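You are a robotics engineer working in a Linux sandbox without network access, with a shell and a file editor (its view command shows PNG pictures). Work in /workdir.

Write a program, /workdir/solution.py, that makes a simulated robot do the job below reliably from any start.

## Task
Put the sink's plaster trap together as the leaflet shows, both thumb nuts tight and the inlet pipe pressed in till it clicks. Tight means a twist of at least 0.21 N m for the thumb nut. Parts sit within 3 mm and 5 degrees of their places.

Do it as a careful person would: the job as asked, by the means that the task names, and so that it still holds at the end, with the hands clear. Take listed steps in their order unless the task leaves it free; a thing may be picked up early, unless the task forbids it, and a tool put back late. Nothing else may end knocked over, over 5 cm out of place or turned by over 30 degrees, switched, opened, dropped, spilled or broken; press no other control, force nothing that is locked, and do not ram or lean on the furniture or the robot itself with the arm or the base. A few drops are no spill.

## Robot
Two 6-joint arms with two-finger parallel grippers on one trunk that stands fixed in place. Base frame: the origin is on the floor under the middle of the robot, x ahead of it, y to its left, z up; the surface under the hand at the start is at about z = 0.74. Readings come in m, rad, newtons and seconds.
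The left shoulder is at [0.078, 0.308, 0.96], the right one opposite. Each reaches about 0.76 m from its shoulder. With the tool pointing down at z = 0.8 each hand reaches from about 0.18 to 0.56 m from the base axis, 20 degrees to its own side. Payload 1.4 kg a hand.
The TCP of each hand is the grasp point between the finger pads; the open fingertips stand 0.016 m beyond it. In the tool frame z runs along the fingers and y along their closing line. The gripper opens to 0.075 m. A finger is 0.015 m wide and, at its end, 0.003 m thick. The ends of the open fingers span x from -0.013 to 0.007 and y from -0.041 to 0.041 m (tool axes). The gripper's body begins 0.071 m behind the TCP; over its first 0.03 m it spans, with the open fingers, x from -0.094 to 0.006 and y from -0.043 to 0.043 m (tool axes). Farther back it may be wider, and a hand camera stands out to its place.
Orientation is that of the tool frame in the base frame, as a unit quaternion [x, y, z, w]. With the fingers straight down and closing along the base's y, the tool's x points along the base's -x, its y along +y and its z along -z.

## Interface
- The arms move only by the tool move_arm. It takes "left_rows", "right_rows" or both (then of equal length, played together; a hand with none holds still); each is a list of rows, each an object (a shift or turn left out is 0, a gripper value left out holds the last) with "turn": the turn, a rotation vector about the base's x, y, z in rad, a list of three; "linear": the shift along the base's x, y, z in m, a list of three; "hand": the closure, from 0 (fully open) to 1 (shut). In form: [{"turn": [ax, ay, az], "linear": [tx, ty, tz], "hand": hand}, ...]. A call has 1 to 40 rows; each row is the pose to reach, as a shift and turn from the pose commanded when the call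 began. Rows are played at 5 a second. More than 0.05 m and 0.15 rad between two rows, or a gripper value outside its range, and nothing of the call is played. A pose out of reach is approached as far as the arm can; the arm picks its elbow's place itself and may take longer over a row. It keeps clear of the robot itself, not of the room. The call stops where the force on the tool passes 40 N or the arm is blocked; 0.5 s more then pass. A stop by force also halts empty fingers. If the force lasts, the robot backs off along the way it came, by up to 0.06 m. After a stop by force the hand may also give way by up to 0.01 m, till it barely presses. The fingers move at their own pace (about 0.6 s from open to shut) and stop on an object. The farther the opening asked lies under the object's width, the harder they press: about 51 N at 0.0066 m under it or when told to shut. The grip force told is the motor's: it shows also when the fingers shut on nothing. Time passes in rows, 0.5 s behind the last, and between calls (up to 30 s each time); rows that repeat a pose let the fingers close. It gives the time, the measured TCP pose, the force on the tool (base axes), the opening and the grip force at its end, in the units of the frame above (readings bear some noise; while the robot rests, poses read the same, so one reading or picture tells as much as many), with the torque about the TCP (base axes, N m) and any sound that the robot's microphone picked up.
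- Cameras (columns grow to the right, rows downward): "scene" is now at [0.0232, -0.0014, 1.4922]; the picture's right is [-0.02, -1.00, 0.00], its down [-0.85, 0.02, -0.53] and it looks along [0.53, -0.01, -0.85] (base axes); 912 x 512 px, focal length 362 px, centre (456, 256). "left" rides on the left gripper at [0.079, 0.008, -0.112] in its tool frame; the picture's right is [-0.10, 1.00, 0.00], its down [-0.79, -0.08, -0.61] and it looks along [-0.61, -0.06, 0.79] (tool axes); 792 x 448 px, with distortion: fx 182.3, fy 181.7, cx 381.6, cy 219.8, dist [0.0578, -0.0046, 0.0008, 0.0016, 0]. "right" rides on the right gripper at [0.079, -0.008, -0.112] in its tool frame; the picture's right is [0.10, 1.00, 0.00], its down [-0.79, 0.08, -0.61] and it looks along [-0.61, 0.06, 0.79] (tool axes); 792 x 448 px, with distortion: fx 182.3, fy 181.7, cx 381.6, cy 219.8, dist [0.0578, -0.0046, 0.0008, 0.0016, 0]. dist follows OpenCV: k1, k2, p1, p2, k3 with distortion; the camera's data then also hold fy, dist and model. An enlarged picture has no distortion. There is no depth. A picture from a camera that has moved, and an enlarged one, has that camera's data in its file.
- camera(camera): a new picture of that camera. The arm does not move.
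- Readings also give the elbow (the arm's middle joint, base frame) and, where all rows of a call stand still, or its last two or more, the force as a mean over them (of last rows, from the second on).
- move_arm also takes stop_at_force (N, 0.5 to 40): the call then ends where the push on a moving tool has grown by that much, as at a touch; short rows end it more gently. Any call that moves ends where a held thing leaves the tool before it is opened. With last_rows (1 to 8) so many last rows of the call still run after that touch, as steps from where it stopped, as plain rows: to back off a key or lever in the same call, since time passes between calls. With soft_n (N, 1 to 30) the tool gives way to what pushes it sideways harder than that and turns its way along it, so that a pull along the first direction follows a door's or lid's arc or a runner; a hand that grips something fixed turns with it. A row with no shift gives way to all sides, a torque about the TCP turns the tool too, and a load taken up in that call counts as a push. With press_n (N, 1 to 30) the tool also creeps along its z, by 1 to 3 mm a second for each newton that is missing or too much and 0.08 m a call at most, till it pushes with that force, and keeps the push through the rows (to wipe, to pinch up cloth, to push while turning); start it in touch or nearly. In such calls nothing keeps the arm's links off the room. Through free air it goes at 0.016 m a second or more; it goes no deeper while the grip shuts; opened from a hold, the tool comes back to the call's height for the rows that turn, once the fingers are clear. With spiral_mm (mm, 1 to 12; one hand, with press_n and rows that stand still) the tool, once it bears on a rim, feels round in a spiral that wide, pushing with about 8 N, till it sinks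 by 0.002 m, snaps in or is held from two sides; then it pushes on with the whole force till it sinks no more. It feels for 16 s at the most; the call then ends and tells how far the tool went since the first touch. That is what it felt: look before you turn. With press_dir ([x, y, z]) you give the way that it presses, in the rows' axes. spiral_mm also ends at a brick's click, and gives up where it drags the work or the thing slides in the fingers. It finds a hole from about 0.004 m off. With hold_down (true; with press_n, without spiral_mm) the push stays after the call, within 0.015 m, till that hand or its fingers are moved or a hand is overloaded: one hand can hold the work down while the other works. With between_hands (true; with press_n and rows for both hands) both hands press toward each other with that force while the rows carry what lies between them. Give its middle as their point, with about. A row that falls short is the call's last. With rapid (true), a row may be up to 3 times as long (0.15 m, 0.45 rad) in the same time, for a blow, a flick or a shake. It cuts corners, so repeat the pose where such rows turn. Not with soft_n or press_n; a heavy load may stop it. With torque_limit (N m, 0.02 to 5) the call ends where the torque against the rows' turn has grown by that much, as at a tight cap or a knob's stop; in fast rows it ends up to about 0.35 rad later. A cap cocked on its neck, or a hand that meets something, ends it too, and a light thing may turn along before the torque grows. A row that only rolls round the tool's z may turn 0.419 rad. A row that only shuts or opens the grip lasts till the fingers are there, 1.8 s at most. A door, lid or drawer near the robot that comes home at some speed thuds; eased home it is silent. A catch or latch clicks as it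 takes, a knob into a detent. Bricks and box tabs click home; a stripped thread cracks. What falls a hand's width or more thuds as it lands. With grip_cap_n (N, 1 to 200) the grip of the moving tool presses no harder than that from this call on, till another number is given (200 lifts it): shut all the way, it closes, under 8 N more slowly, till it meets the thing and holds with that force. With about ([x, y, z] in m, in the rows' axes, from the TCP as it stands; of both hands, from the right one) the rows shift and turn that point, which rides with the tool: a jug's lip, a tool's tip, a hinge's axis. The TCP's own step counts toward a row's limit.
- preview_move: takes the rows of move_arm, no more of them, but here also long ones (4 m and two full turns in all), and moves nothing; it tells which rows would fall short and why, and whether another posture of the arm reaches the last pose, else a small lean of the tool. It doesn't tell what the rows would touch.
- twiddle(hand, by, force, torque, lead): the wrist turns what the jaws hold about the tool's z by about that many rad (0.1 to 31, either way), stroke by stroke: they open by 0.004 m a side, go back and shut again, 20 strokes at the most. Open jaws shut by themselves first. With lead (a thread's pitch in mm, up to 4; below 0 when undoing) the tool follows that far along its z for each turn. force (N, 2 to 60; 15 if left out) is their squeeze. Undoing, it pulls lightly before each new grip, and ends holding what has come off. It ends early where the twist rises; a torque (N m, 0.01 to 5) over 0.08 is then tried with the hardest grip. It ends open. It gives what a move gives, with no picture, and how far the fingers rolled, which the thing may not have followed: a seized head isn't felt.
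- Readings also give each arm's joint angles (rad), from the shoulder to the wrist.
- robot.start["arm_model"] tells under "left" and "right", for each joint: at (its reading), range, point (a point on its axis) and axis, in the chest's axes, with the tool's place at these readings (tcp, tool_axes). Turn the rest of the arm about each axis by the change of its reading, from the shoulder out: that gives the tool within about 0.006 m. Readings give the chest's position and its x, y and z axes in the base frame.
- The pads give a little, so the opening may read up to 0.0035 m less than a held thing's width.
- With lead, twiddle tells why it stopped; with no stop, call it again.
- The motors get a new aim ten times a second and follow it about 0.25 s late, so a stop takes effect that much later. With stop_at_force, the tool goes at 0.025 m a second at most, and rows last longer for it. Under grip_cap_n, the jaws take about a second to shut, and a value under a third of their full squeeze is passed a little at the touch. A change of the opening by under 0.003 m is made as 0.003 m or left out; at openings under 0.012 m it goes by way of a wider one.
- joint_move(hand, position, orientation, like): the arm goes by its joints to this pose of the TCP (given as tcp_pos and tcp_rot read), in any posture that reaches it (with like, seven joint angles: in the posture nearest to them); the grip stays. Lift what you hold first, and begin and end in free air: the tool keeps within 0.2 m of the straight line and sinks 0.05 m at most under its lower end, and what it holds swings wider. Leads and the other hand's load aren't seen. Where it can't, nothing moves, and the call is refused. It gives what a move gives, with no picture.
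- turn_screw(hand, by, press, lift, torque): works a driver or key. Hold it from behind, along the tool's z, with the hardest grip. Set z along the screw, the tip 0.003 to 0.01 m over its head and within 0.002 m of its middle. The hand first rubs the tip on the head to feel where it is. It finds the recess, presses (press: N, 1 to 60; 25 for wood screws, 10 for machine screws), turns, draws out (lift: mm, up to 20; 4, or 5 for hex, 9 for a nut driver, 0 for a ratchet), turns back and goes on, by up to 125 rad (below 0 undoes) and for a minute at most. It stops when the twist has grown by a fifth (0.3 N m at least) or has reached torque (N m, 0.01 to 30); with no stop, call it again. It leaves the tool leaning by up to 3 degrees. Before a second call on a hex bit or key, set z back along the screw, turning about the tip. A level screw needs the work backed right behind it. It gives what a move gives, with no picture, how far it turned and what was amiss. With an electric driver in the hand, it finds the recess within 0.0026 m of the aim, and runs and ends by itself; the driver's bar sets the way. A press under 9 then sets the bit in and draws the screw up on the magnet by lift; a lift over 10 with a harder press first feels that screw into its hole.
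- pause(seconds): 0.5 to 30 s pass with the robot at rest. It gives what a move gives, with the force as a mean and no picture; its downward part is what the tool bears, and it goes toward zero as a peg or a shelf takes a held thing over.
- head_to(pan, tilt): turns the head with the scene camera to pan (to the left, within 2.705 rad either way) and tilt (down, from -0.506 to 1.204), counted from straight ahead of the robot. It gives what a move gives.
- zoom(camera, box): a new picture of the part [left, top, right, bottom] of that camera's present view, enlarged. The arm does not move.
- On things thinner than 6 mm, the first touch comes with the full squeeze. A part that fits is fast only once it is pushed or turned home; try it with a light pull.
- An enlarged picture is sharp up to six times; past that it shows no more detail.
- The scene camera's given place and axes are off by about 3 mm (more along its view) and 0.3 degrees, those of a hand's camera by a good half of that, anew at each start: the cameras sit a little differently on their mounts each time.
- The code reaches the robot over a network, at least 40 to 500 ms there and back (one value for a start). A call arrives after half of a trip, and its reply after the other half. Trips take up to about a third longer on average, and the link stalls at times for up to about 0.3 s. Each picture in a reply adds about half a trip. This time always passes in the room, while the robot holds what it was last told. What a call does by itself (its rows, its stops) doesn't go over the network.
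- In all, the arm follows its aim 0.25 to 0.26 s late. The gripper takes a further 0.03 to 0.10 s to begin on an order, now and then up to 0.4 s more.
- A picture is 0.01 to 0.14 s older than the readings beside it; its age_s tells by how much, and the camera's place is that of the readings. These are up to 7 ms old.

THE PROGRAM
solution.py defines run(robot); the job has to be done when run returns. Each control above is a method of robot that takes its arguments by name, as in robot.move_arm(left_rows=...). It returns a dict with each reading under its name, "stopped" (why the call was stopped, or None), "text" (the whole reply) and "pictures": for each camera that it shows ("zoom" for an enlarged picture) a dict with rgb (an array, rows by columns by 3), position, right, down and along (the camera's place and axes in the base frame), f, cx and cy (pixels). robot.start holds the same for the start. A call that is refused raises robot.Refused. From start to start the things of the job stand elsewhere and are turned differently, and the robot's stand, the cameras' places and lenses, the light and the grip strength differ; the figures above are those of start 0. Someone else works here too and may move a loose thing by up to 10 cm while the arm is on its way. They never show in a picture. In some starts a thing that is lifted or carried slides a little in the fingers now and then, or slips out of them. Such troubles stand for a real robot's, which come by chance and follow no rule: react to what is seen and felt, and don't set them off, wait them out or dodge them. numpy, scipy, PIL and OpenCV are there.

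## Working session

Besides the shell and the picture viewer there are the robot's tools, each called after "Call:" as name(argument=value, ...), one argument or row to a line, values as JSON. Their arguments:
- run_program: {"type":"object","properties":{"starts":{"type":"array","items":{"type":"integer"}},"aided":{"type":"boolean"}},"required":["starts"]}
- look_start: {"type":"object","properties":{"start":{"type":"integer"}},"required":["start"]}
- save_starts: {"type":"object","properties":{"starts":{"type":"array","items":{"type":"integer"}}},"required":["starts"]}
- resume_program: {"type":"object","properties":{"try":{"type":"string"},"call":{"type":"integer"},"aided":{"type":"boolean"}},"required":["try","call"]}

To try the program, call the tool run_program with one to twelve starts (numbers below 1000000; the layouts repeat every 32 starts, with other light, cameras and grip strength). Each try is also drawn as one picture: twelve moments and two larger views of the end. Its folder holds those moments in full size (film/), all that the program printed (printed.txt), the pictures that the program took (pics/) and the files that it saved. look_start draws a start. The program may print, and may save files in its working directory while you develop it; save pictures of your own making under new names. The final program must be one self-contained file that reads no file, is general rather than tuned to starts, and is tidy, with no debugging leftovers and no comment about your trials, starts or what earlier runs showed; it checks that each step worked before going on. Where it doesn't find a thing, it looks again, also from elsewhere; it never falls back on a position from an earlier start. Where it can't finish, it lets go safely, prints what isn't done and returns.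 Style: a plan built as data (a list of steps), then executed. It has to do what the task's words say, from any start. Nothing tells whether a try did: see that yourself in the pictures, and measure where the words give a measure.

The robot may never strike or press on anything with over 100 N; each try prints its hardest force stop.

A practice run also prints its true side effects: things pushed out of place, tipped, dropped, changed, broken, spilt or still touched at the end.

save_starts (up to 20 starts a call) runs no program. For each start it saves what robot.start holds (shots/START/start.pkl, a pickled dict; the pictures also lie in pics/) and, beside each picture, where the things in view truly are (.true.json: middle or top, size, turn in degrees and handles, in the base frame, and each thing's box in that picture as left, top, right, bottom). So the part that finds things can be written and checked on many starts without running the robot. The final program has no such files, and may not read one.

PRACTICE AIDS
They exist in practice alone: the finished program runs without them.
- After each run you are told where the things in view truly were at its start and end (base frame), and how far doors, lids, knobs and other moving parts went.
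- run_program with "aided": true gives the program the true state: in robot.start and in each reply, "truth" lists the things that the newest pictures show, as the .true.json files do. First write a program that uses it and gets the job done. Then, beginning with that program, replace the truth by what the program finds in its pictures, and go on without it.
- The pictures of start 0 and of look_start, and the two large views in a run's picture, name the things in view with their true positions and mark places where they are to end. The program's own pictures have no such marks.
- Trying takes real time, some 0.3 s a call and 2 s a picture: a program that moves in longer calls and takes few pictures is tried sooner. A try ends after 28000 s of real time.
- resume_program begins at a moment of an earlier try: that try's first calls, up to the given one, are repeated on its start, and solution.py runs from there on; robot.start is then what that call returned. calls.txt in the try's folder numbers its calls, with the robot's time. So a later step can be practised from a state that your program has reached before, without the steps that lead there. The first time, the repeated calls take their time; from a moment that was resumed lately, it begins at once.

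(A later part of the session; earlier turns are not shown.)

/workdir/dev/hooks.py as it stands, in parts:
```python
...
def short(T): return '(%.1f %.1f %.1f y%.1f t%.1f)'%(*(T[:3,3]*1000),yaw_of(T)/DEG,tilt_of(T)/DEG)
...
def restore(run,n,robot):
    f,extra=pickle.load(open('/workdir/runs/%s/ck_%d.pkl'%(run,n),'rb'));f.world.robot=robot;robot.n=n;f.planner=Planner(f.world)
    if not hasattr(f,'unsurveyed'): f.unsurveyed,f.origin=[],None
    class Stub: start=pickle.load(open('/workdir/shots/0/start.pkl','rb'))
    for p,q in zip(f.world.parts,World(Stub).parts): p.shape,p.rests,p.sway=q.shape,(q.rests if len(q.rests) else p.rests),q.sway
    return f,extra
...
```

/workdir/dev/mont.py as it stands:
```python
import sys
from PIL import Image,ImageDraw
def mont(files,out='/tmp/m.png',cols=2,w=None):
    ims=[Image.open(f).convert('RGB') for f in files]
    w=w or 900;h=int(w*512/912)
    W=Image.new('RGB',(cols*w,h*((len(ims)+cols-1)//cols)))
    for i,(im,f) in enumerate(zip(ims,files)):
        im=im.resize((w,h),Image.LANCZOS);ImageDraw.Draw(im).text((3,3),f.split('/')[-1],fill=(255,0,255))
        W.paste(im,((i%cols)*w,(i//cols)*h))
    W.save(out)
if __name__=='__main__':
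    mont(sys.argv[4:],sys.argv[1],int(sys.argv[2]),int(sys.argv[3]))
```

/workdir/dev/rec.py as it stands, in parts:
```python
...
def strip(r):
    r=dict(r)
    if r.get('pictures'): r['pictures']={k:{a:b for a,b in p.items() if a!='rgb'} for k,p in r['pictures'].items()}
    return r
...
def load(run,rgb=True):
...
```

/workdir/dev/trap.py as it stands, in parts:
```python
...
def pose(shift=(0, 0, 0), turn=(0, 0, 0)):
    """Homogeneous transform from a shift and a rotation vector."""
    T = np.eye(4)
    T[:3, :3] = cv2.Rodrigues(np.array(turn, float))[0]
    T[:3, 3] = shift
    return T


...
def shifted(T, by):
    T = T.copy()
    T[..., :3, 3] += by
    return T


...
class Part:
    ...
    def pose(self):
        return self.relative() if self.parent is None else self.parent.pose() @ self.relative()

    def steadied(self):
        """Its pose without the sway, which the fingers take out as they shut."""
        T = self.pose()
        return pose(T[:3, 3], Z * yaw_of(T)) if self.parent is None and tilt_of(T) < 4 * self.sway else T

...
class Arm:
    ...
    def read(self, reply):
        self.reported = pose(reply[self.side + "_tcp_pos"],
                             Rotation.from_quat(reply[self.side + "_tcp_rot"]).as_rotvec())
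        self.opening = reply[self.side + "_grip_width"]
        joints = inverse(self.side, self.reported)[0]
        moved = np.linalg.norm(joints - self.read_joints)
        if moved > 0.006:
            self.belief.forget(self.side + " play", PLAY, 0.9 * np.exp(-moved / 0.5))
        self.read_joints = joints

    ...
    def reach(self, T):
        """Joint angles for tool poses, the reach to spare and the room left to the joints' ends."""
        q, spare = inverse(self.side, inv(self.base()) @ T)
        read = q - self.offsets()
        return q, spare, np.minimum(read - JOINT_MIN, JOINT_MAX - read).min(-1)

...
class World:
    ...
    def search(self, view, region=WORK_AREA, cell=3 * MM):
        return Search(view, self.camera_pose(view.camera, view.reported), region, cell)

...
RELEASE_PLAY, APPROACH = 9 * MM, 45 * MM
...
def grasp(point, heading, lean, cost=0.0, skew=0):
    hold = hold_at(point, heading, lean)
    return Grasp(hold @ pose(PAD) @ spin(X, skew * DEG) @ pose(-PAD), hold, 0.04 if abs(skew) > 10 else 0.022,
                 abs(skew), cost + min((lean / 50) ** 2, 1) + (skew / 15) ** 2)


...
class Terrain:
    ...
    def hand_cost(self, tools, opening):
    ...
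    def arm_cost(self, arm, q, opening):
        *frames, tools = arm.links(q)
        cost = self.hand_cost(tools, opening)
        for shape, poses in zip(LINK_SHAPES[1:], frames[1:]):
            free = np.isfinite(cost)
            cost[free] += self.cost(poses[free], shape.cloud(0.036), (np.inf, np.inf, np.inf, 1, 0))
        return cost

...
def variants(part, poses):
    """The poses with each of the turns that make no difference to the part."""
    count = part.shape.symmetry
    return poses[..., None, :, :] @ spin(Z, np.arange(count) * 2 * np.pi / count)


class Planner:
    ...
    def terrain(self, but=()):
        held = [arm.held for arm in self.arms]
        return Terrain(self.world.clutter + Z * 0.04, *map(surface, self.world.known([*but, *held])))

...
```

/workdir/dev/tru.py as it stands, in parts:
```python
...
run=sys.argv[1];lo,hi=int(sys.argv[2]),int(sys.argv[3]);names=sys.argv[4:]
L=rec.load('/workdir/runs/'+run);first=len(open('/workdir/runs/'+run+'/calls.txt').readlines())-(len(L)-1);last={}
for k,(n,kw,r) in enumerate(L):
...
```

Call:
run_program(
  starts=[0,4,7,2],
  aided=true,
)

```text
start 0: the program ran to its end; ended at 1118 s after 558 calls; force stops 0; side effects: none; picture: runs/033_start0/film.png
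truly, at the start (base frame, m): trap tank middle [0.561, -0.047, 0.792], turned -87.0 degrees; tall blue weir middle [0.5, 0.15, 0.784], turned -90.0 degrees; middle yellow weir middle [0.5, 0.11, 0.779], turned -90.0 degrees; low green weir middle [0.5, 0.19, 0.774], turned -90.0 degrees; strainer basket middle [0.476, -0.218, 0.778], turned -163.0 degrees; trap lid middle [0.382, -0.042, 0.753], turned -91.0 degrees; thumb nut middle [0.394, -0.247, 0.748], turned -44.0 degrees; thumb nut middle [0.404, -0.185, 0.748], turned -117.0 degrees; inlet pipe middle [0.588, -0.231, 0.759], turned 141.0 degrees; yellow pot middle [0.4, 0.352, 0.754], turned -78.0 degrees; brown mailer right front ear middle [0.338, 0.499, 0.741], turned to -0.0 degrees (shut 90.0, open 0.0); brown mailer right inner wall middle [0.411, 0.434, 0.741], turned to 0.0 degrees (shut 90.0, open 0.0); brown mailer right wall top middle [0.411, 0.462, 0.741], turned to 0.0 degrees (shut 90.0, open 0.0); brown mailer right outer wall middle [0.411, 0.491, 0.741], turned to -0.0 degrees (shut 90.0, open 0.0); plaster tablet middle [0.485, 0.348, 0.75], turned -4.0 degrees; brown mailer right back ear middle [0.484, 0.499, 0.741], turned to 0.0 degrees (shut 90.0, open 0.0)
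truly, at the end (base frame, m): trap tank middle [0.363, -0.079, 0.792], turned -151.0 degrees; tall blue weir middle [0.399, -0.059, 0.782], turned -151.0 degrees; middle yellow weir middle [0.363, -0.079, 0.777], turned -151.0 degrees; low green weir middle [0.327, -0.098, 0.772], turned -151.0 degrees; strainer basket middle [0.429, -0.042, 0.782], turned -165.0 degrees; trap lid middle [0.376, -0.073, 0.837], turned -151.0 degrees; thumb nut middle [0.344, -0.017, 0.837], turned 46.0 degrees; thumb nut middle [0.406, -0.128, 0.837], turned 34.0 degrees; inlet pipe middle [0.43, -0.043, 0.858], turned -122.0 degrees; brown mailer right front ear middle [0.338, 0.499, 0.741], turned to -0.0 degrees (shut 90.0, open 0.0); brown mailer front wall middle [0.337, 0.62, 0.741], turned to 0.0 degrees (shut 90.0, open 0.0); brown mailer right wall top middle [0.411, 0.462, 0.741], turned to 0.0 degrees (shut 90.0, open 0.0); yellow pot middle [0.4, 0.352, 0.754], turned -78.0 degrees; brown mailer right outer wall middle [0.411, 0.491, 0.741], turned to -0.0 degrees (shut 90.0, open 0.0); brown mailer right inner wall middle [0.411, 0.434, 0.741], turned to 0.0 degrees (shut 90.0, open 0.0); brown mailer middle [0.411, 0.62, 0.741], turned -90.0 degrees
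truly, parts that move: brown mailer right front ear turns from 90 (shut) to 0 (open) degrees: -0 at the start, -0 to -0 on the way, -0 at the end; brown mailer right inner wall turns from 90 (shut) to 0 (open) degrees: 0 at the start, 0 to 0 on the way, 0 at the end; brown mailer right wall top turns from 90 (shut) to 0 (open) degrees: 0 at the start, 0 to 0 on the way, 0 at the end; brown mailer right outer wall turns from 90 (shut) to 0 (open) degrees: -0 at the start, -0 to -0 on the way, -0 at the end; brown mailer right back ear turns from 90 (shut) to 0 (open) degrees: 0 at the start, 0 to 0 on the way, 0 at the end; brown mailer front wall turns from 90 (shut) to 0 (open) degrees: 0 at the start, 0 to 0 on the way, 0 at the end; brown mailer right lid wing turns from 90 (shut) to 0 (open) degrees: 0 at the start, 0 to 0 on the way, 0 at the end

start 4: the program ran to its end; ended at 1201 s after 522 calls; force stops 0; side effects: none; picture: runs/033_start4/film.png
truly, at the start (base frame, m): trap tank middle [0.578, -0.05, 0.792], turned -93.0 degrees; tall blue weir middle [0.5, 0.15, 0.784], turned -90.0 degrees; middle yellow weir middle [0.5, 0.11, 0.779], turned -90.0 degrees; low green weir middle [0.5, 0.19, 0.774], turned -90.0 degrees; strainer basket middle [0.495, -0.245, 0.778], turned 68.0 degrees; trap lid middle [0.387, -0.053, 0.753], turned -93.0 degrees; thumb nut middle [0.308, -0.245, 0.748], turned -61.0 degrees; thumb nut middle [0.385, -0.215, 0.748], turned -137.0 degrees; inlet pipe middle [0.658, -0.279, 0.759], turned -152.0 degrees; brown mailer right front ear middle [0.338, 0.499, 0.741], turned to -0.0 degrees (shut 90.0, open 0.0); yellow pot middle [0.4, 0.352, 0.754], turned -78.0 degrees; brown mailer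 right inner wall middle [0.411, 0.434, 0.741], turned to 0.0 degrees (shut 90.0, open 0.0); brown mailer right wall top middle [0.411, 0.462, 0.741], turned to 0.0 degrees (shut 90.0, open 0.0); brown mailer right outer wall middle [0.411, 0.491, 0.741], turned to -0.0 degrees (shut 90.0, open 0.0); plaster tablet middle [0.485, 0.348, 0.75], turned -4.0 degrees; brown mailer right back ear middle [0.484, 0.499, 0.741], turned to 0.0 degrees (shut 90.0, open 0.0)
truly, at the end (base frame, m): trap tank middle [0.373, -0.046, 0.792], turned -106.0 degrees; tall blue weir middle [0.385, -0.006, 0.782], turned -106.0 degrees; middle yellow weir middle [0.374, -0.046, 0.777], turned -106.0 degrees; low green weir middle [0.362, -0.085, 0.772], turned -106.0 degrees; strainer basket middle [0.395, 0.027, 0.782], turned 107.0 degrees; trap lid middle [0.376, -0.034, 0.837], turned -106.0 degrees; thumb nut middle [0.439, -0.05, 0.837], turned 13.0 degrees; thumb nut middle [0.315, -0.016, 0.837], turned 2.0 degrees; inlet pipe middle [0.658, -0.279, 0.759], turned -152.0 degrees; brown mailer right front ear middle [0.338, 0.499, 0.741], turned to -0.0 degrees (shut 90.0, open 0.0); brown mailer front wall middle [0.337, 0.62, 0.741], turned to 0.0 degrees (shut 90.0, open 0.0); brown mailer right wall top middle [0.411, 0.462, 0.741], turned to 0.0 degrees (shut 90.0, open 0.0); yellow pot middle [0.4, 0.352, 0.754], turned -78.0 degrees; brown mailer right outer wall middle [0.411, 0.491, 0.741], turned to -0.0 degrees (shut 90.0, open 0.0); brown mailer right inner wall middle [0.411, 0.434, 0.741], turned to 0.0 degrees (shut 90.0, open 0.0); brown mailer middle [0.411, 0.62, 0.741], turned -90.0 degrees
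truly, parts that move: brown mailer right front ear turns from 90 (shut) to 0 (open) degrees: -0 at the start, -0 to -0 on the way, -0 at the end; brown mailer right inner wall turns from 90 (shut) to 0 (open) degrees: 0 at the start, 0 to 0 on the way, 0 at the end; brown mailer right wall top turns from 90 (shut) to 0 (open) degrees: 0 at the start, 0 to 0 on the way, 0 at the end; brown mailer right outer wall turns from 90 (shut) to 0 (open) degrees: -0 at the start, -0 to -0 on the way, -0 at the end; brown mailer right back ear turns from 90 (shut) to 0 (open) degrees: 0 at the start, 0 to 0 on the way, 0 at the end; brown mailer front wall turns from 90 (shut) to 0 (open) degrees: 0 at the start, 0 to 0 on the way, 0 at the end; brown mailer right lid wing turns from 90 (shut) to 0 (open) degrees: 0 at the start, 0 to 0 on the way, 0 at the end

start 7: the program ran to its end; ended at 1336 s after 606 calls; force stops 0; side effects: none; picture: runs/033_start7/film.png
truly, at the start (base frame, m): trap tank middle [0.627, 0.002, 0.792], turned -90.0 degrees; tall blue weir middle [0.55, 0.2, 0.784], turned -90.0 degrees; middle yellow weir middle [0.55, 0.16, 0.779], turned -90.0 degrees; low green weir middle [0.55, 0.24, 0.774], turned -90.0 degrees; strainer basket middle [0.489, -0.133, 0.778], turned 160.0 degrees; trap lid middle [0.429, -0.001, 0.753], turned -180.0 degrees; thumb nut middle [0.588, -0.195, 0.748], turned -24.0 degrees; thumb nut middle [0.694, -0.196, 0.748], turned 144.0 degrees; inlet pipe middle [0.379, -0.187, 0.759], turned 180.0 degrees; yellow pot middle [0.45, 0.402, 0.754], turned -78.0 degrees; brown mailer right front ear middle [0.388, 0.549, 0.741], turned to -0.0 degrees (shut 90.0, open 0.0); brown mailer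 right inner wall middle [0.461, 0.484, 0.741], turned to 0.0 degrees (shut 90.0, open 0.0); brown mailer right wall top middle [0.461, 0.512, 0.741], turned to 0.0 degrees (shut 90.0, open 0.0); brown mailer right outer wall middle [0.461, 0.541, 0.741], turned to -0.0 degrees (shut 90.0, open 0.0); plaster tablet middle [0.535, 0.398, 0.75], turned -4.0 degrees; brown mailer front wall middle [0.386, 0.67, 0.741], turned to 0.0 degrees (shut 90.0, open 0.0)
truly, at the end (base frame, m): trap tank middle [0.446, 0.02, 0.792], turned -168.0 degrees; tall blue weir middle [0.486, 0.029, 0.782], turned -168.0 degrees; middle yellow weir middle [0.446, 0.02, 0.777], turned -168.0 degrees; low green weir middle [0.406, 0.011, 0.772], turned -167.0 degrees; strainer basket middle [0.52, 0.037, 0.782], turned 19.0 degrees; trap lid middle [0.458, 0.024, 0.837], turned -168.0 degrees; thumb nut middle [0.445, 0.086, 0.837], turned -66.0 degrees; thumb nut middle [0.473, -0.039, 0.837], turned -95.0 degrees; inlet pipe middle [0.519, 0.037, 0.858], turned -151.0 degrees; brown mailer right front ear middle [0.388, 0.549, 0.741], turned to -0.0 degrees (shut 90.0, open 0.0); yellow pot middle [0.45, 0.402, 0.754], turned -78.0 degrees; brown mailer right inner wall middle [0.461, 0.484, 0.741], turned to 0.0 degrees (shut 90.0, open 0.0); brown mailer right wall top middle [0.461, 0.512, 0.741], turned to 0.0 degrees (shut 90.0, open 0.0); brown mailer right outer wall middle [0.461, 0.541, 0.741], turned to -0.0 degrees (shut 90.0, open 0.0); brown mailer front wall middle [0.386, 0.67, 0.741], turned to 0.0 degrees (shut 90.0, open 0.0); brown mailer middle [0.461, 0.67, 0.741], turned -90.0 degrees
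truly, parts that move: brown mailer right front ear turns from 90 (shut) to 0 (open) degrees: -0 at the start, -0 to -0 on the way, -0 at the end; brown mailer right inner wall turns from 90 (shut) to 0 (open) degrees: 0 at the start, 0 to 0 on the way, 0 at the end; brown mailer right wall top turns from 90 (shut) to 0 (open) degrees: 0 at the start, 0 to 0 on the way, 0 at the end; brown mailer right outer wall turns from 90 (shut) to 0 (open) degrees: -0 at the start, -0 to -0 on the way, -0 at the end; brown mailer front wall turns from 90 (shut) to 0 (open) degrees: 0 at the start, 0 to 0 on the way, 0 at the end; brown mailer right back ear turns from 90 (shut) to 0 (open) degrees: 0 at the start, 0 to 0 on the way, 0 at the end; brown mailer right lid wing turns from 90 (shut) to 0 (open) degrees: 0 at the start, 0 to 0 on the way, 0 at the end

start 2: the program ran to its end; ended at 256 s after 110 calls; force stops 0; side effects: none; picture: runs/033_start2/film.png
truly, at the start (base frame, m): trap tank middle [0.481, -0.065, 0.792], turned -180.0 degrees; tall blue weir middle [0.7, 0.0, 0.784], turned 180.0 degrees; middle yellow weir middle [0.66, 0.0, 0.779], turned 180.0 degrees; low green weir middle [0.74, 0.0, 0.774], turned 180.0 degrees; strainer basket middle [0.275, -0.226, 0.778], turned -51.0 degrees; trap lid middle [0.521, 0.138, 0.753], turned 179.0 degrees; thumb nut middle [0.362, 0.168, 0.748], turned -124.0 degrees; thumb nut middle [0.279, 0.062, 0.748], turned 142.0 degrees; inlet pipe middle [0.281, -0.025, 0.759], turned 40.0 degrees; trap leaflet middle [0.549, -0.281, 0.873], turned 176.0 degrees
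truly, at the end (base frame, m): trap tank middle [0.331, -0.027, 0.792], turned -178.0 degrees; tall blue weir middle [0.372, -0.026, 0.782], turned -178.0 degrees; middle yellow weir middle [0.331, -0.028, 0.777], turned -178.0 degrees; low green weir middle [0.74, 0.0, 0.774], turned 180.0 degrees; strainer basket middle [0.275, -0.226, 0.778], turned -51.0 degrees; trap lid middle [0.521, 0.138, 0.753], turned 179.0 degrees; thumb nut middle [0.362, 0.168, 0.748], turned -124.0 degrees; thumb nut middle [0.279, 0.062, 0.748], turned 142.0 degrees; inlet pipe middle [0.269, 0.178, 0.759], turned -156.0 degrees
truly, parts that move: brown mailer right inner wall turns from 90 (shut) to 0 (open) degrees: 0 at the start, 0 to 0 on the way, 0 at the end; brown mailer right outer wall turns from 90 (shut) to 0 (open) degrees: -0 at the start, -0 to -0 on the way, -0 at the end; brown mailer right back ear turns from 90 (shut) to 0 (open) degrees: 0 at the start, 0 to 0 on the way, 0 at the end; brown mailer right front ear turns from 90 (shut) to 0 (open) degrees: -0 at the start, -0 to -0 on the way, -0 at the end
```

```bash
cd /workdir; for s in 0 4 7 2; do echo "== $s"; grep -E "Trying|Stopping|DONE|Trouble|FINAL|Error" runs/033_start$s/log.txt | cut -c1-110 | uniq -c; done; cat dev/lg.py | head -30
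```

```text
== 0
      1 DONE slide the green weir into its slots #78 22:39:51 cpu 33
      1 DONE slide the blue weir into its slots #100 22:40:59 cpu 35
      1 DONE slide the yellow weir into its slots #121 22:42:06 cpu 37
      1 DONE stand the basket in its ring #142 22:43:16 cpu 39
      1 DONE put the lid on #163 22:44:21 cpu 41
      1 DONE tighten the first nut #329 22:56:43 cpu 46
      1 DONE tighten the second nut #496 23:11:00 cpu 53
      1 DONE press the inlet pipe in #550 23:13:37 cpu 64
      1 FINAL [np.True_, np.True_, np.True_, np.True_, np.True_, np.True_, np.True_, np.True_]
== 4
      1 DONE slide the green weir into its slots #79 22:40:15 cpu 32
      1 DONE slide the blue weir into its slots #106 22:41:58 cpu 34
      1 DONE slide the yellow weir into its slots #127 22:43:15 cpu 36
      1 DONE stand the basket in its ring #148 22:44:29 cpu 38
      1 DONE put the lid on #169 22:45:41 cpu 40
      1 DONE tighten the second nut #338 23:00:22 cpu 47
      1 Trying again: the first nut is not where it was.
      1 DONE tighten the first nut #514 23:13:54 cpu 56
      8 Trying again: there is no way to bring the pipe to its place.
      1     while steps and steps[0].number<=upto: s=f.complete_one(steps);steps.remove(s);print('DONE',s.name,'#%d'%r
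      1     raise Trouble("too many tries")
      1 trap.Trouble: too many tries
== 7
      1 DONE slide the green weir into its slots #83 22:40:07 cpu 27
      1 DONE slide the blue weir into its slots #104 22:41:21 cpu 29
      1 DONE slide the yellow weir into its slots #126 22:42:39 cpu 31
      1 DONE stand the basket in its ring #148 22:44:09 cpu 33
      1 DONE put the lid on #169 22:45:16 cpu 35
      1 DONE tighten the first nut #351 22:59:40 cpu 43
      1 DONE tighten the second nut #546 23:12:32 cpu 55
      1 DONE press the inlet pipe in #598 23:15:28 cpu 61
      1 FINAL [np.True_, np.True_, np.True_, np.True_, np.True_, np.True_, np.True_, np.True_]
== 2
      1 DONE slide the yellow weir into its slots #81 22:40:07 cpu 34
      1 DONE slide the blue weir into its slots #102 22:41:22 cpu 39
      8 Trying again: there is no way to bring the green weir to its place.
      1     while steps and steps[0].number<=upto: s=f.complete_one(steps);steps.remove(s);print('DONE',s.name,'#%d'%r
      1     raise Trouble("too many tries")
      1 trap.Trouble: too many tries
"""lg.py run [from-call [to-call]] [-v]: the log, without the routine lines"""
import sys,re,glob
args=[a for a in sys.argv[1:] if a[0]!='-'];verbose='-v' in sys.argv;brief='-b' in sys.argv
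for path in sorted(glob.glob('/workdir/runs/'+args[0]+'*/log.txt')):
    print('==',path.split('/')[-2]);n=0;lo=int(args[1]) if len(args)>1 else 0;hi=int(args[2]) if len(args)>2 else 1e9;sect=''
    for l in open(path):
        l=l.rstrip();m=re.search(r'#(\d+)|CHECKPOINT (\d+)',l);s=l.strip()
        if m: n=int(m.group(1) or m.group(2))
        if not lo<=n<=hi: continue
        if re.fullmatch('[A-Z_]+',s): sect=s
        if not verbose:
            if s.startswith(('known','offsets')) or re.fullmatch('[A-Z_]+',s): continue
            if s.startswith('. #'):
                m=re.search(r'sup (\S+) shown (\S+) d \[(.*)\] r (\S+)',s)
                if not m or brief or (float(m.group(1))>.35 and max(abs(float(x)) for x in m.group(3).split())<5): continue
            elif s.startswith(('go','slide','grip','shake','bear')) and 'STOP' not in s and 'ound' not in s and (brief or sect not in('SEAT','ENTER','SCREW','PRESS','TIGHTEN','START_THREAD')): continue
            if s.startswith('HOP'): s=re.sub(r' q\[[^\]]*\]','',s)
            if s.startswith('> '): print(s[2:],end=' ');continue
            if s.startswith('CHECK'): print('ck',n,end='  ');continue
        print(re.sub(r' +',' ',s if not verbose else l).replace('[ ','[')[:200 if not s.startswith('known') else 600])
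```

View /workdir/runs/033_start7/film.png

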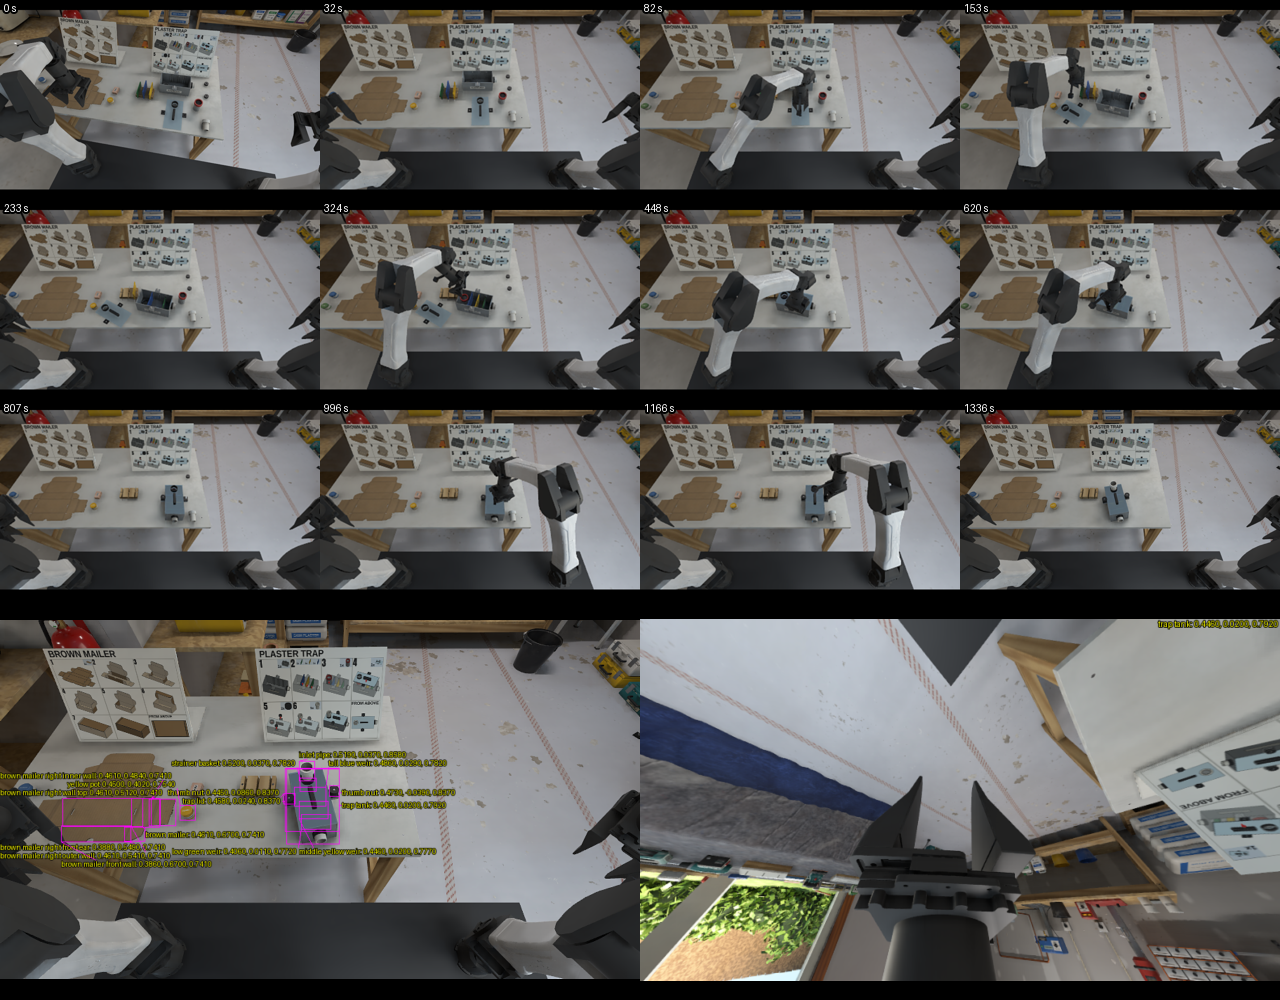

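```bash
cd /workdir; for s in 0 4 7; do echo "== $s"; awk '/SCREW/{on=1;printf "\nSCREW "} /SEATED/{on=0} on&&/STROKE/{printf "| "} on&&/> /{sub(/.*:/,"");printf "%s ",$0} on&&/sound/{printf "SOUND "}' runs/033_start$s/log.txt | sed 's/0\././g'; echo; grep -E "^off|sound" runs/033_start$s/log.txt | sed 's/.*sound/sound/' | tr '\n' ';' | cut -c1-900; echo; done; grep HOP runs/033_start2/log.txt | cut -c1-220
```

```text
== 0

SCREW | .09 .05 .10 .09 | .09 .09 .10 .06 | .11 .07 .08 .07 | .10 .11 .10 .03 | .13 .08 .07 .09 | .09 .09 .08 .06 | .11 .08 .12 .03 | .08 .08 .07 .05 | .10 .09 .08 .04 | .09 .09 .06 .03 | .11 .07 .10 .14 | .46 | .60 | .43 
SCREW | .05 .08 .08 .07 | .09 .10 .08 .06 | .07 .04 .09 .11 | .05 .09 .12 .09 | .09 .08 .09 .03 | .06 .10 .09 .08 | .04 .08 .10 .06 | .10 .11 .08 .07 | .11 .07 .06 .05 | .09 .08 .06 .02 | .05 .07 .08 .06 | .35 | .57 | .76 
offsets [ 0.1  0.3  0.3  3.7  0.  -0.5] base [14.4  5.5 -2.6  0.  -0.  -0. ];offsets [ 0.2  0.   0.8  1.7 -0.2 -0.3] base [ 8.8 -1.3  0.7 -0.   0.   0. ];off green weir [0.8 0.2 1. ] True;off blue weir [  1.8 -14.3   4.2] True;off yellow weir [ 1.9 -1.   2.3] True;off basket [0.6 0.5 0.6] True;off lid [0.4 0.3 0.1] True;off first nut [0.4 0.2 0.3] True;off second nut [0.3 0.9 0.8] True;sound snap in tank (-61.7 1.1 85.0 y179.9 t0.1);off pipe [ 0.9 -2.3  1.4] True;off blue weir [  1.8 -14.3   4.3] True;off yellow weir [ 1.9 -0.7  2.3] True;off green weir [0.8 0.5 1. ] True;off basket [0.6 0.5 0.5] True;off lid [0.7 0.4 0.2] True;off first nut [ 0.2 -0.2  0.3] True;off second nut [0.3 1.  0.9] True;off pipe [ 1.  -2.   1.1] True;

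== 4

SCREW | .07 .06 .09 .08 | .11 .08 .07 .07 | .05 .10 .08 .08 | .08 .06 .08 .04 | .08 .09 .09 .07 | .06 .09 .12 .12 | .10 .08 .05 .06 | .11 .06 .08 .07 | .09 .06 .06 .10 | .08 .07 .07 .09 | .10 .07 .10 .03 | .07 .32 | .35 .47 | .49 
SCREW | .09 .04 .08 .10 | .05 .06 .05 .06 | .07 .10 .07 .09 | .10 .09 .07 .08 | .08 .08 .07 .06 | .09 .04 .05 .05 | .09 .07 .04 .03 | .08 .07 .09 .05 | .10 .07 .03 .06 | .10 .04 .10 .03 | .10 .07 .03 .01 | .10 .39 | .60 | .56 
offsets [ 0.9  0.1 -0.2 -0.8  2.5  2.9] base [-3.9 -4.  -0.9  0.  -0.  -0.1];offsets [-0.3 -0.1  0.1 -1.6  0.8 -1.8] base [-9.3 -2.6  0.1 -0.  -0.  -0.1];off green weir [1.5 0.3 0.9] True;off blue weir [ 0.5 -0.1  0.2] True;off yellow weir [ 0.2 -0.5  1.1] True;off basket [0.6 0.  0.6] True;off lid [0.6 0.5 0.5] True;off second nut [0.2 0.9 0.7] True;off first nut [0.4 1.2 0.4] True;

== 7

SCREW | .07 .07 .07 .02 | .08 .08 .07 .03 | .08 .07 .06 .03 | .08 .10 .07 .08 | .09 .07 .07 .02 | .10 .10 .08 .02 | .10 .06 .11 .06 | .10 .09 .07 .04 | .08 .08 .08 .08 | .10 .07 .07 .01 | .11 .07 .08 .15 | .37 | .69 | .66 
SCREW | .07 .08 .11 .11 | .11 .08 .06 .08 | .07 .09 .09 .11 | .12 .12 .10 .10 | .10 .06 .09 .08 | .12 .09 .10 .11 | .07 .12 .10 .08 | .08 .08 .06 .03 | .06 .08 .07 .09 | .06 .06 .06 .06 | .08 .08 .04 .03 | .29 | .50 | .67 
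offsets [ 0.1  0.7  0.   2.2 -1.  -2.4] base [10.8  4.4  0.6  0.   0.  -0. ];offsets [-0.4  0.3  0.3 -0.5 -1.9  1.6] base [-0.3 -5.4 -0.9  0.   0.  -0.1];off green weir [1.5 0.6 1.1] True;off blue weir [ 0.5 -1.7  0.2] True;off yellow weir [ 0.3 -1.5  0.4] True;off basket [ 1.1 -0.1  0.1] True;off lid [0.9 0.6 0.2] True;off first nut [0.5 2.  0.7] True;off second nut [0.6 1.2 0.4] True;sound snap in tank (-60.8 -1.5 84.4 y135.0 t0.4);off pipe [ 0.6 -1.7  2.2] True;off blue weir [ 0.4 -1.5  0.3] True;off yellow weir [ 0.2 -1.3  0.3] True;off green weir [1.4 0.9 1.1] True;off basket [ 1.1 -0.1  0.1] True;off lid [0.8 1.2 0.2] True;off first nut [0.2 1.6 0.6] True;off second nut [0.5 1.2 0.4] True;off pipe [ 0.7 -1.7  2.3] True;

HOP left pipe take(251.9 -41.7 770.2 y41.0 t16.5) q[ 50.  31. 119.  13.  83.  92.] spare 20 -> spot (260.0 146.2 756.0 y-24.5 t83.0) q[ 32.  31. 120.  44.  87. -57.] spare 47
HOP left tank take(483.3 7.7 825.0 y-89.1 t29.9) q[ 29.  53.  63.  47.  64. -56.] spare 47 -> spot (330.0 -30.0 740.0 y-179.1 t0.0) q[ 37.  21. 117.  22.  66. -49.] spare 103
HOP left yellow weir skew 21 take(645.8 47.4 808.7 y-91.1 t57.2) q[ 16.  66.  54.  12.  51. -47.] spare 32 -> seat (321.4 -29.2 789.0 y-177.8 t0.0) q[ 33.  14. 131.  -5.  48. -40.] spare 101
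HOP left blue weir skew 27 take(684.3 47.8 814.3 y-93.2 t67.1) q[ 14.  73.  48.  -2.  49. -36.] spare 24 -> seat (362.4 -27.5 774.1 y-177.8 t0.0) q[ 26.  23. 128. -16.  38. -41.] spare 138
```

```bash
cd /workdir/dev; cat tru.py; cat > nuts.py <<'EOF'
"""nuts.py run...: true turn of each nut on the tank against the twist read, for the last strokes"""
import sys,re,rec,numpy as np,pickle
for run in sys.argv[1:]:
    L=rec.load('/workdir/runs/'+run);lines=open('/workdir/runs/%s/log.txt'%run).read().split('\n');first=len(open('/workdir/runs/'+run+'/calls.txt').readlines())-(len(L)-1)
    seqs=[];n=0
    for l in lines:
        m=re.search(r'#(\d+)',l)
        if m: n=int(m.group(1))
        if 'SCREW' in l: seqs.append([])
        if l.strip().startswith('> '): seqs[-1].append((n,float(l.split(':')[1])))
    for seq in seqs:
        out=[];prev=None;total=0
        for n,tw in seq:
            name,k,r=L[n-first];T=r.get('truth') or [];T=T if isinstance(T,list) else T['things'];side='left' if 'left_rows' in k else 'right'
            tank=[t for t in T if t['name'] in('trap tank','trap lid')];nuts=sorted([t for t in T if t['name']=='thumb nut'],key=lambda t:np.linalg.norm(np.subtract(t['centre'],r[side+'_tcp_pos'])))
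            if not tank or not nuts: continue
            a=nuts[0]['yaw']-tank[0]['yaw'];d=0 if prev is None else (prev-a+90)%360-90;total+=d;prev=a
            out.append('%d:%.2f(%.2f,z%.1f,T%d)'%(total,tw,r[side+'_torque'][2],nuts[0]['centre'][2]*1000-748,tank[0]['yaw']))
        print(run,' '.join(out[-7:]))
EOF
python3 nuts.py 033_start0 033_start4 033_start7
```

```text
"""tru.py run from to name...: true poses at each picture"""
import sys,rec,numpy as np
run=sys.argv[1];lo,hi=int(sys.argv[2]),int(sys.argv[3]);names=sys.argv[4:]
L=rec.load('/workdir/runs/'+run);first=len(open('/workdir/runs/'+run+'/calls.txt').readlines())-(len(L)-1);last={}
for k,(n,kw,r) in enumerate(L):
    if not lo<=k+first<=hi or not r.get('truth'): continue
    T=r['truth'];T=T if isinstance(T,list) else T.get('things',[])
    out=[]
    for t in T:
        if any(x in t['name'] for x in names):
            s='%s (%s) y%s t%s'%(t['name'],' '.join('%.0f'%(1000*c) for c in t.get('centre',t.get('top'))),t.get('yaw'),t.get('tilt'))
            key=t['name']+str([u for u in T if u['name']==t['name']].index(t))
            if last.get(key)!=s: out.append(s)
            last[key]=s
    if out: print('#%d'%(k+first),' | '.join(out))
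033_start0 1795:0.11(0.07,z89.0,T-130) 1841:0.07(0.08,z89.0,T-130) 1885:0.10(0.06,z89.0,T-130) 1930:0.14(0.14,z89.0,T-130) 1957:0.46(0.47,z89.0,T-145) 1968:0.60(0.59,z89.0,T-145) 1978:0.43(0.42,z89.0,T-146)
033_start0 1785:0.05(0.05,z89.0,T-149) 1830:0.07(0.09,z89.0,T-149) 1874:0.08(0.09,z89.0,T-149) 1920:0.06(0.10,z89.0,T-149) 1961:0.35(0.34,z89.0,T-150) 1971:0.57(0.55,z89.0,T-151) 1981:0.76(0.78,z89.0,T-151)
033_start4 1888:0.10(0.09,z89.0,T-91) 1934:0.03(0.06,z89.0,T-91) 1979:0.07(0.09,z89.0,T-91) 2022:0.32(0.26,z89.0,T-91) 2036:0.35(0.31,z89.0,T-91) 2048:0.47(0.37,z89.0,T-92) 2057:0.49(0.42,z89.0,T-98)
033_start4 1834:0.07(0.05,z89.0,T-105) 1879:0.03(0.06,z89.0,T-105) 1924:0.01(0.07,z89.0,T-105) 1968:0.10(0.07,z89.0,T-106) 2011:0.39(0.34,z89.0,T-106) 2021:0.60(0.57,z89.0,T-106) 2022:0.56(0.53,z89.0,T-106)
033_start7 1807:0.11(0.08,z89.0,T-109) 1852:0.07(0.05,z89.0,T-109) 1897:0.08(0.10,z89.0,T-109) 1942:0.15(0.18,z89.0,T-109) 1966:0.37(0.35,z89.0,T-127) 1975:0.69(0.63,z89.0,T-128) 1977:0.66(0.64,z89.0,T-138)
033_start7 1783:0.08(0.03,z89.0,T178) 1821:0.08(0.08,z89.0,T178) 1866:0.04(0.04,z89.0,T178) 1910:0.03(0.02,z89.0,T178) 1953:0.29(0.26,z89.0,T178) 1965:0.50(0.47,z89.0,T178) 1975:0.67(0.63,z89.0,T178)
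```

```bash
cd /workdir/dev; ls ../runs/033_start2/ck* ../runs/033_start4/ck* | tr '\n' ' ' | sed 's#../runs/##g'; python3 - <<'EOF'
import os;os.environ['OMP_NUM_THREADS']='1'
from trap import *
import hooks
class R: pass
f,steps=hooks.restore('033_start2',102,R());w=f.world;P=f.planner;p=w.weirs[2]
print();print(hooks.short(p.pose()),[a.belief[a.side+' base'][:3]*1000 for a in P.arms])
T=P.terrain()
for a in P.arms:
  for skew in(36,39,42,45,48):
    out=[]
    for lean in(48,54,59,63,66,70,75):
        best=(-99,)
        for sg in(-1,1):
            g=grasp((0,-40,56-6),90,lean,0,skew*sg);tools=variants(p,p.steadied())@g.take
            q,sp,room=a.reach(tools);sp2=a.reach(shifted(tools,Z*APPROACH))[1];i=sp.argmax()
            best=max(best,(sp[i]*1000,sp2[i]*1000,T.hand_cost(tools[i:i+1],.045)[0],T.arm_cost(a,q[i:i+1],.045)[0]))
        out.append('%d:%.0f/%.0f c%.1f/%.1f'%(lean,*best))
    print(a.side,skew,' | '.join(out))
EOF
```

```text
033_start2/ck_102.pkl 033_start2/ck_103.pkl 033_start2/ck_104.pkl 033_start2/ck_105.pkl 033_start2/ck_106.pkl 033_start2/ck_107.pkl 033_start2/ck_108.pkl 033_start2/ck_109.pkl 033_start2/ck_20.pkl 033_start2/ck_45.pkl 033_start2/ck_58.pkl 033_start2/ck_81.pkl 033_start4/ck_106.pkl 033_start4/ck_127.pkl 033_start4/ck_148.pkl 033_start4/ck_169.pkl 033_start4/ck_20.pkl 033_start4/ck_338.pkl 033_start4/ck_344.pkl 033_start4/ck_45.pkl 033_start4/ck_514.pkl 033_start4/ck_515.pkl 033_start4/ck_516.pkl 033_start4/ck_517.pkl 033_start4/ck_518.pkl 033_start4/ck_519.pkl 033_start4/ck_520.pkl 033_start4/ck_521.pkl 033_start4/ck_58.pkl 033_start4/ck_79.pkl 
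(710.8 0.8 747.7 y0.7 t21.1) [array([-14.6,  -0.5,  -1.2]), array([-8.6, -3.6, -2.5])]
left 36 48:-81/-87 c0.3/0.0 | 54:-70/-75 c0.3/0.0 | 59:-60/-64 c0.3/0.0 | 63:-53/-56 c0.3/0.6 | 66:-47/-50 c0.3/0.6 | 70:-40/-41 c0.3/inf | 75:-31/-31 c1.7/inf
left 39 48:-72/-78 c0.3/0.0 | 54:-61/-66 c0.3/0.0 | 59:-52/-56 c0.3/0.0 | 63:-45/-48 c0.3/0.6 | 66:-39/-42 c0.3/0.9 | 70:-32/-34 c0.9/inf | 75:-24/-25 c1.5/inf
left 42 48:-64/-69 c0.3/0.0 | 54:-53/-58 c0.3/0.0 | 59:-44/-48 c0.3/0.0 | 63:-38/-41 c0.3/0.9 | 66:-32/-35 c0.9/2.8 | 70:-26/-28 c0.9/inf | 75:-18/-19 c3.3/inf
left 45 48:-56/-61 c1.5/0.0 | 54:-46/-50 c1.5/0.0 | 59:-37/-41 c1.5/0.3 | 63:-31/-34 c2.1/0.9 | 66:-26/-28 c2.1/2.8 | 70:-20/-21 c2.1/inf | 75:-12/-13 cinf/inf
left 48 48:-48/-53 c1.5/0.0 | 54:-39/-43 c1.5/0.3 | 59:-31/-34 c1.5/0.3 | 63:-25/-27 c2.1/0.9 | 66:-20/-22 c4.0/4.0 | 70:-14/-16 c4.0/inf | 75:-7/-8 cinf/inf
right 36 48:-79/-85 c0.3/inf | 54:-68/-73 c0.9/inf | 59:-58/-62 c0.9/inf | 63:-51/-54 c2.8/inf | 66:-45/-48 c2.8/inf | 70:-38/-40 cinf/inf | 75:-29/-30 cinf/inf
right 39 48:-70/-75 c0.3/2.5 | 54:-59/-64 c0.9/3.5 | 59:-50/-54 c0.9/inf | 63:-43/-46 c0.9/inf | 66:-37/-40 c2.8/inf | 70:-30/-32 c2.8/inf | 75:-22/-23 cinf/inf
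right 42 48:-61/-66 c0.3/0.6 | 54:-51/-55 c0.9/3.5 | 59:-42/-46 c0.9/3.8 | 63:-35/-38 c0.9/inf | 66:-30/-33 c0.9/inf | 70:-24/-25 c2.8/inf | 75:-16/-17 c3.4/inf
right 45 48:-53/-58 c1.5/0.6 | 54:-43/-47 c0.9/0.6 | 59:-35/-38 c0.9/3.8 | 63:-28/-31 c2.1/5.0 | 66:-24/-26 c2.1/5.0 | 70:-17/-19 c2.1/inf | 75:-10/-11 c4.5/inf
right 48 48:-45/-50 c1.5/0.6 | 54:-36/-40 c1.5/0.9 | 59:-28/-32 c2.1/3.1 | 63:-22/-25 c2.1/3.1 | 66:-18/-20 c2.1/3.1 | 70:-12/-13 c2.1/1.9 | 75:-5/-6 c2.5/inf
```

```bash
cd /workdir/dev; grep "green weir" ../runs/033_start2/log.txt | grep -v known | head -40 | cut -c1-90 | sed 's/  */ /g; s/scene green weir: //' | paste -sd' ' | cut -c1-2600; grep known ../runs/033_start2/log.txt | head -6 | grep -o "[a-z]* weir([^)]*)" | paste -sd' '; python3 mont.py /tmp/m.jpg 2 800 ../runs/033_start2/ov/o0010.jpg ../runs/033_start2/ov/o0103.jpg
```

```text
. #10 sup 0.84 shown 0.56 d [ 2.3 0.8 -0.1] r 0.7  . #21 sup 0.51 shown 0.57 d [-1.4 0.1 -0.8] r 12.1  . #46 sup 0.60 shown 0.56 d [-4.8 0.1 -2.1] r 17.1  . #59 sup 0.71 shown 0.54 d [-2.1 0. -2.6] r 17.7  . #82 sup 0.76 shown 0.55 d [-1.2 -0. -1.8] r 15.2  . #103 sup 0.69 shown 0.83 d [-0.1 -0.1 -1.5] r 11.6 Trying again: there is no way to bring the green weir to its place.  . #104 sup 0.70 shown 0.83 d [-0.1 -0.1 -1. ] r 8.6 Trying again: there is no way to bring the green weir to its place.  . #105 sup 0.72 shown 0.83 d [ 0.1 -0.1 -0.8] r 7.1 Trying again: there is no way to bring the green weir to its place.  . #106 sup 0.72 shown 0.83 d [ 0.2 -0.1 -0.7] r 5.4 Trying again: there is no way to bring the green weir to its place.  . #107 sup 0.72 shown 0.83 d [ 0.1 -0.1 -0.6] r 4.5 Trying again: there is no way to bring the green weir to its place.  . #108 sup 0.73 shown 0.82 d [ 0.2 -0.1 -0.5] r 3.8 Trying again: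 there is no way to bring the green weir to its place.  . #109 sup 0.73 shown 0.82 d [ 0.3 -0.1 -0.5] r 3.3 Trying again: there is no way to bring the green weir to its place.  . #110 sup 0.73 shown 0.82 d [ 0.2 -0. -0.4] r 2.8 Trying again: there is no way to bring the green weir to its place.
blue weir(690.0 0.5 746.0 y0.5 t1.8) yellow weir(649.7 0.2 746.0 y0.4 t1.1) green weir(724.8 0.9 746.1 y0.6 t5.8) blue weir(690.9 0.5 746.0 y0.5 t2.3) yellow weir(650.0 0.2 746.0 y0.4 t1.2) green weir(719.5 0.9 746.4 y0.7 t10.0) blue weir(691.5 0.5 746.1 y0.5 t2.7) yellow weir(650.1 0.2 746.0 y0.4 t1.1) green weir(714.6 0.8 747.0 y0.7 t15.9) blue weir(690.6 0.5 746.0 y0.5 t1.9) yellow weir(321.7 -29.7 742.7 y-178.3 t1.2) green weir(710.8 0.8 747.7 y0.7 t21.1) blue weir(362.4 -27.5 743.2 y-178.0 t0.6) yellow weir(321.7 -29.6 742.9 y-178.3 t1.1) green weir(708.3 0.8 748.6 y0.7 t25.5) blue weir(362.4 -27.5 743.2 y-178.0 t0.6) yellow weir(321.7 -29.6 742.9 y-178.3 t1.2) green weir(706.6 0.7 749.2 y0.8 t28.3)
```

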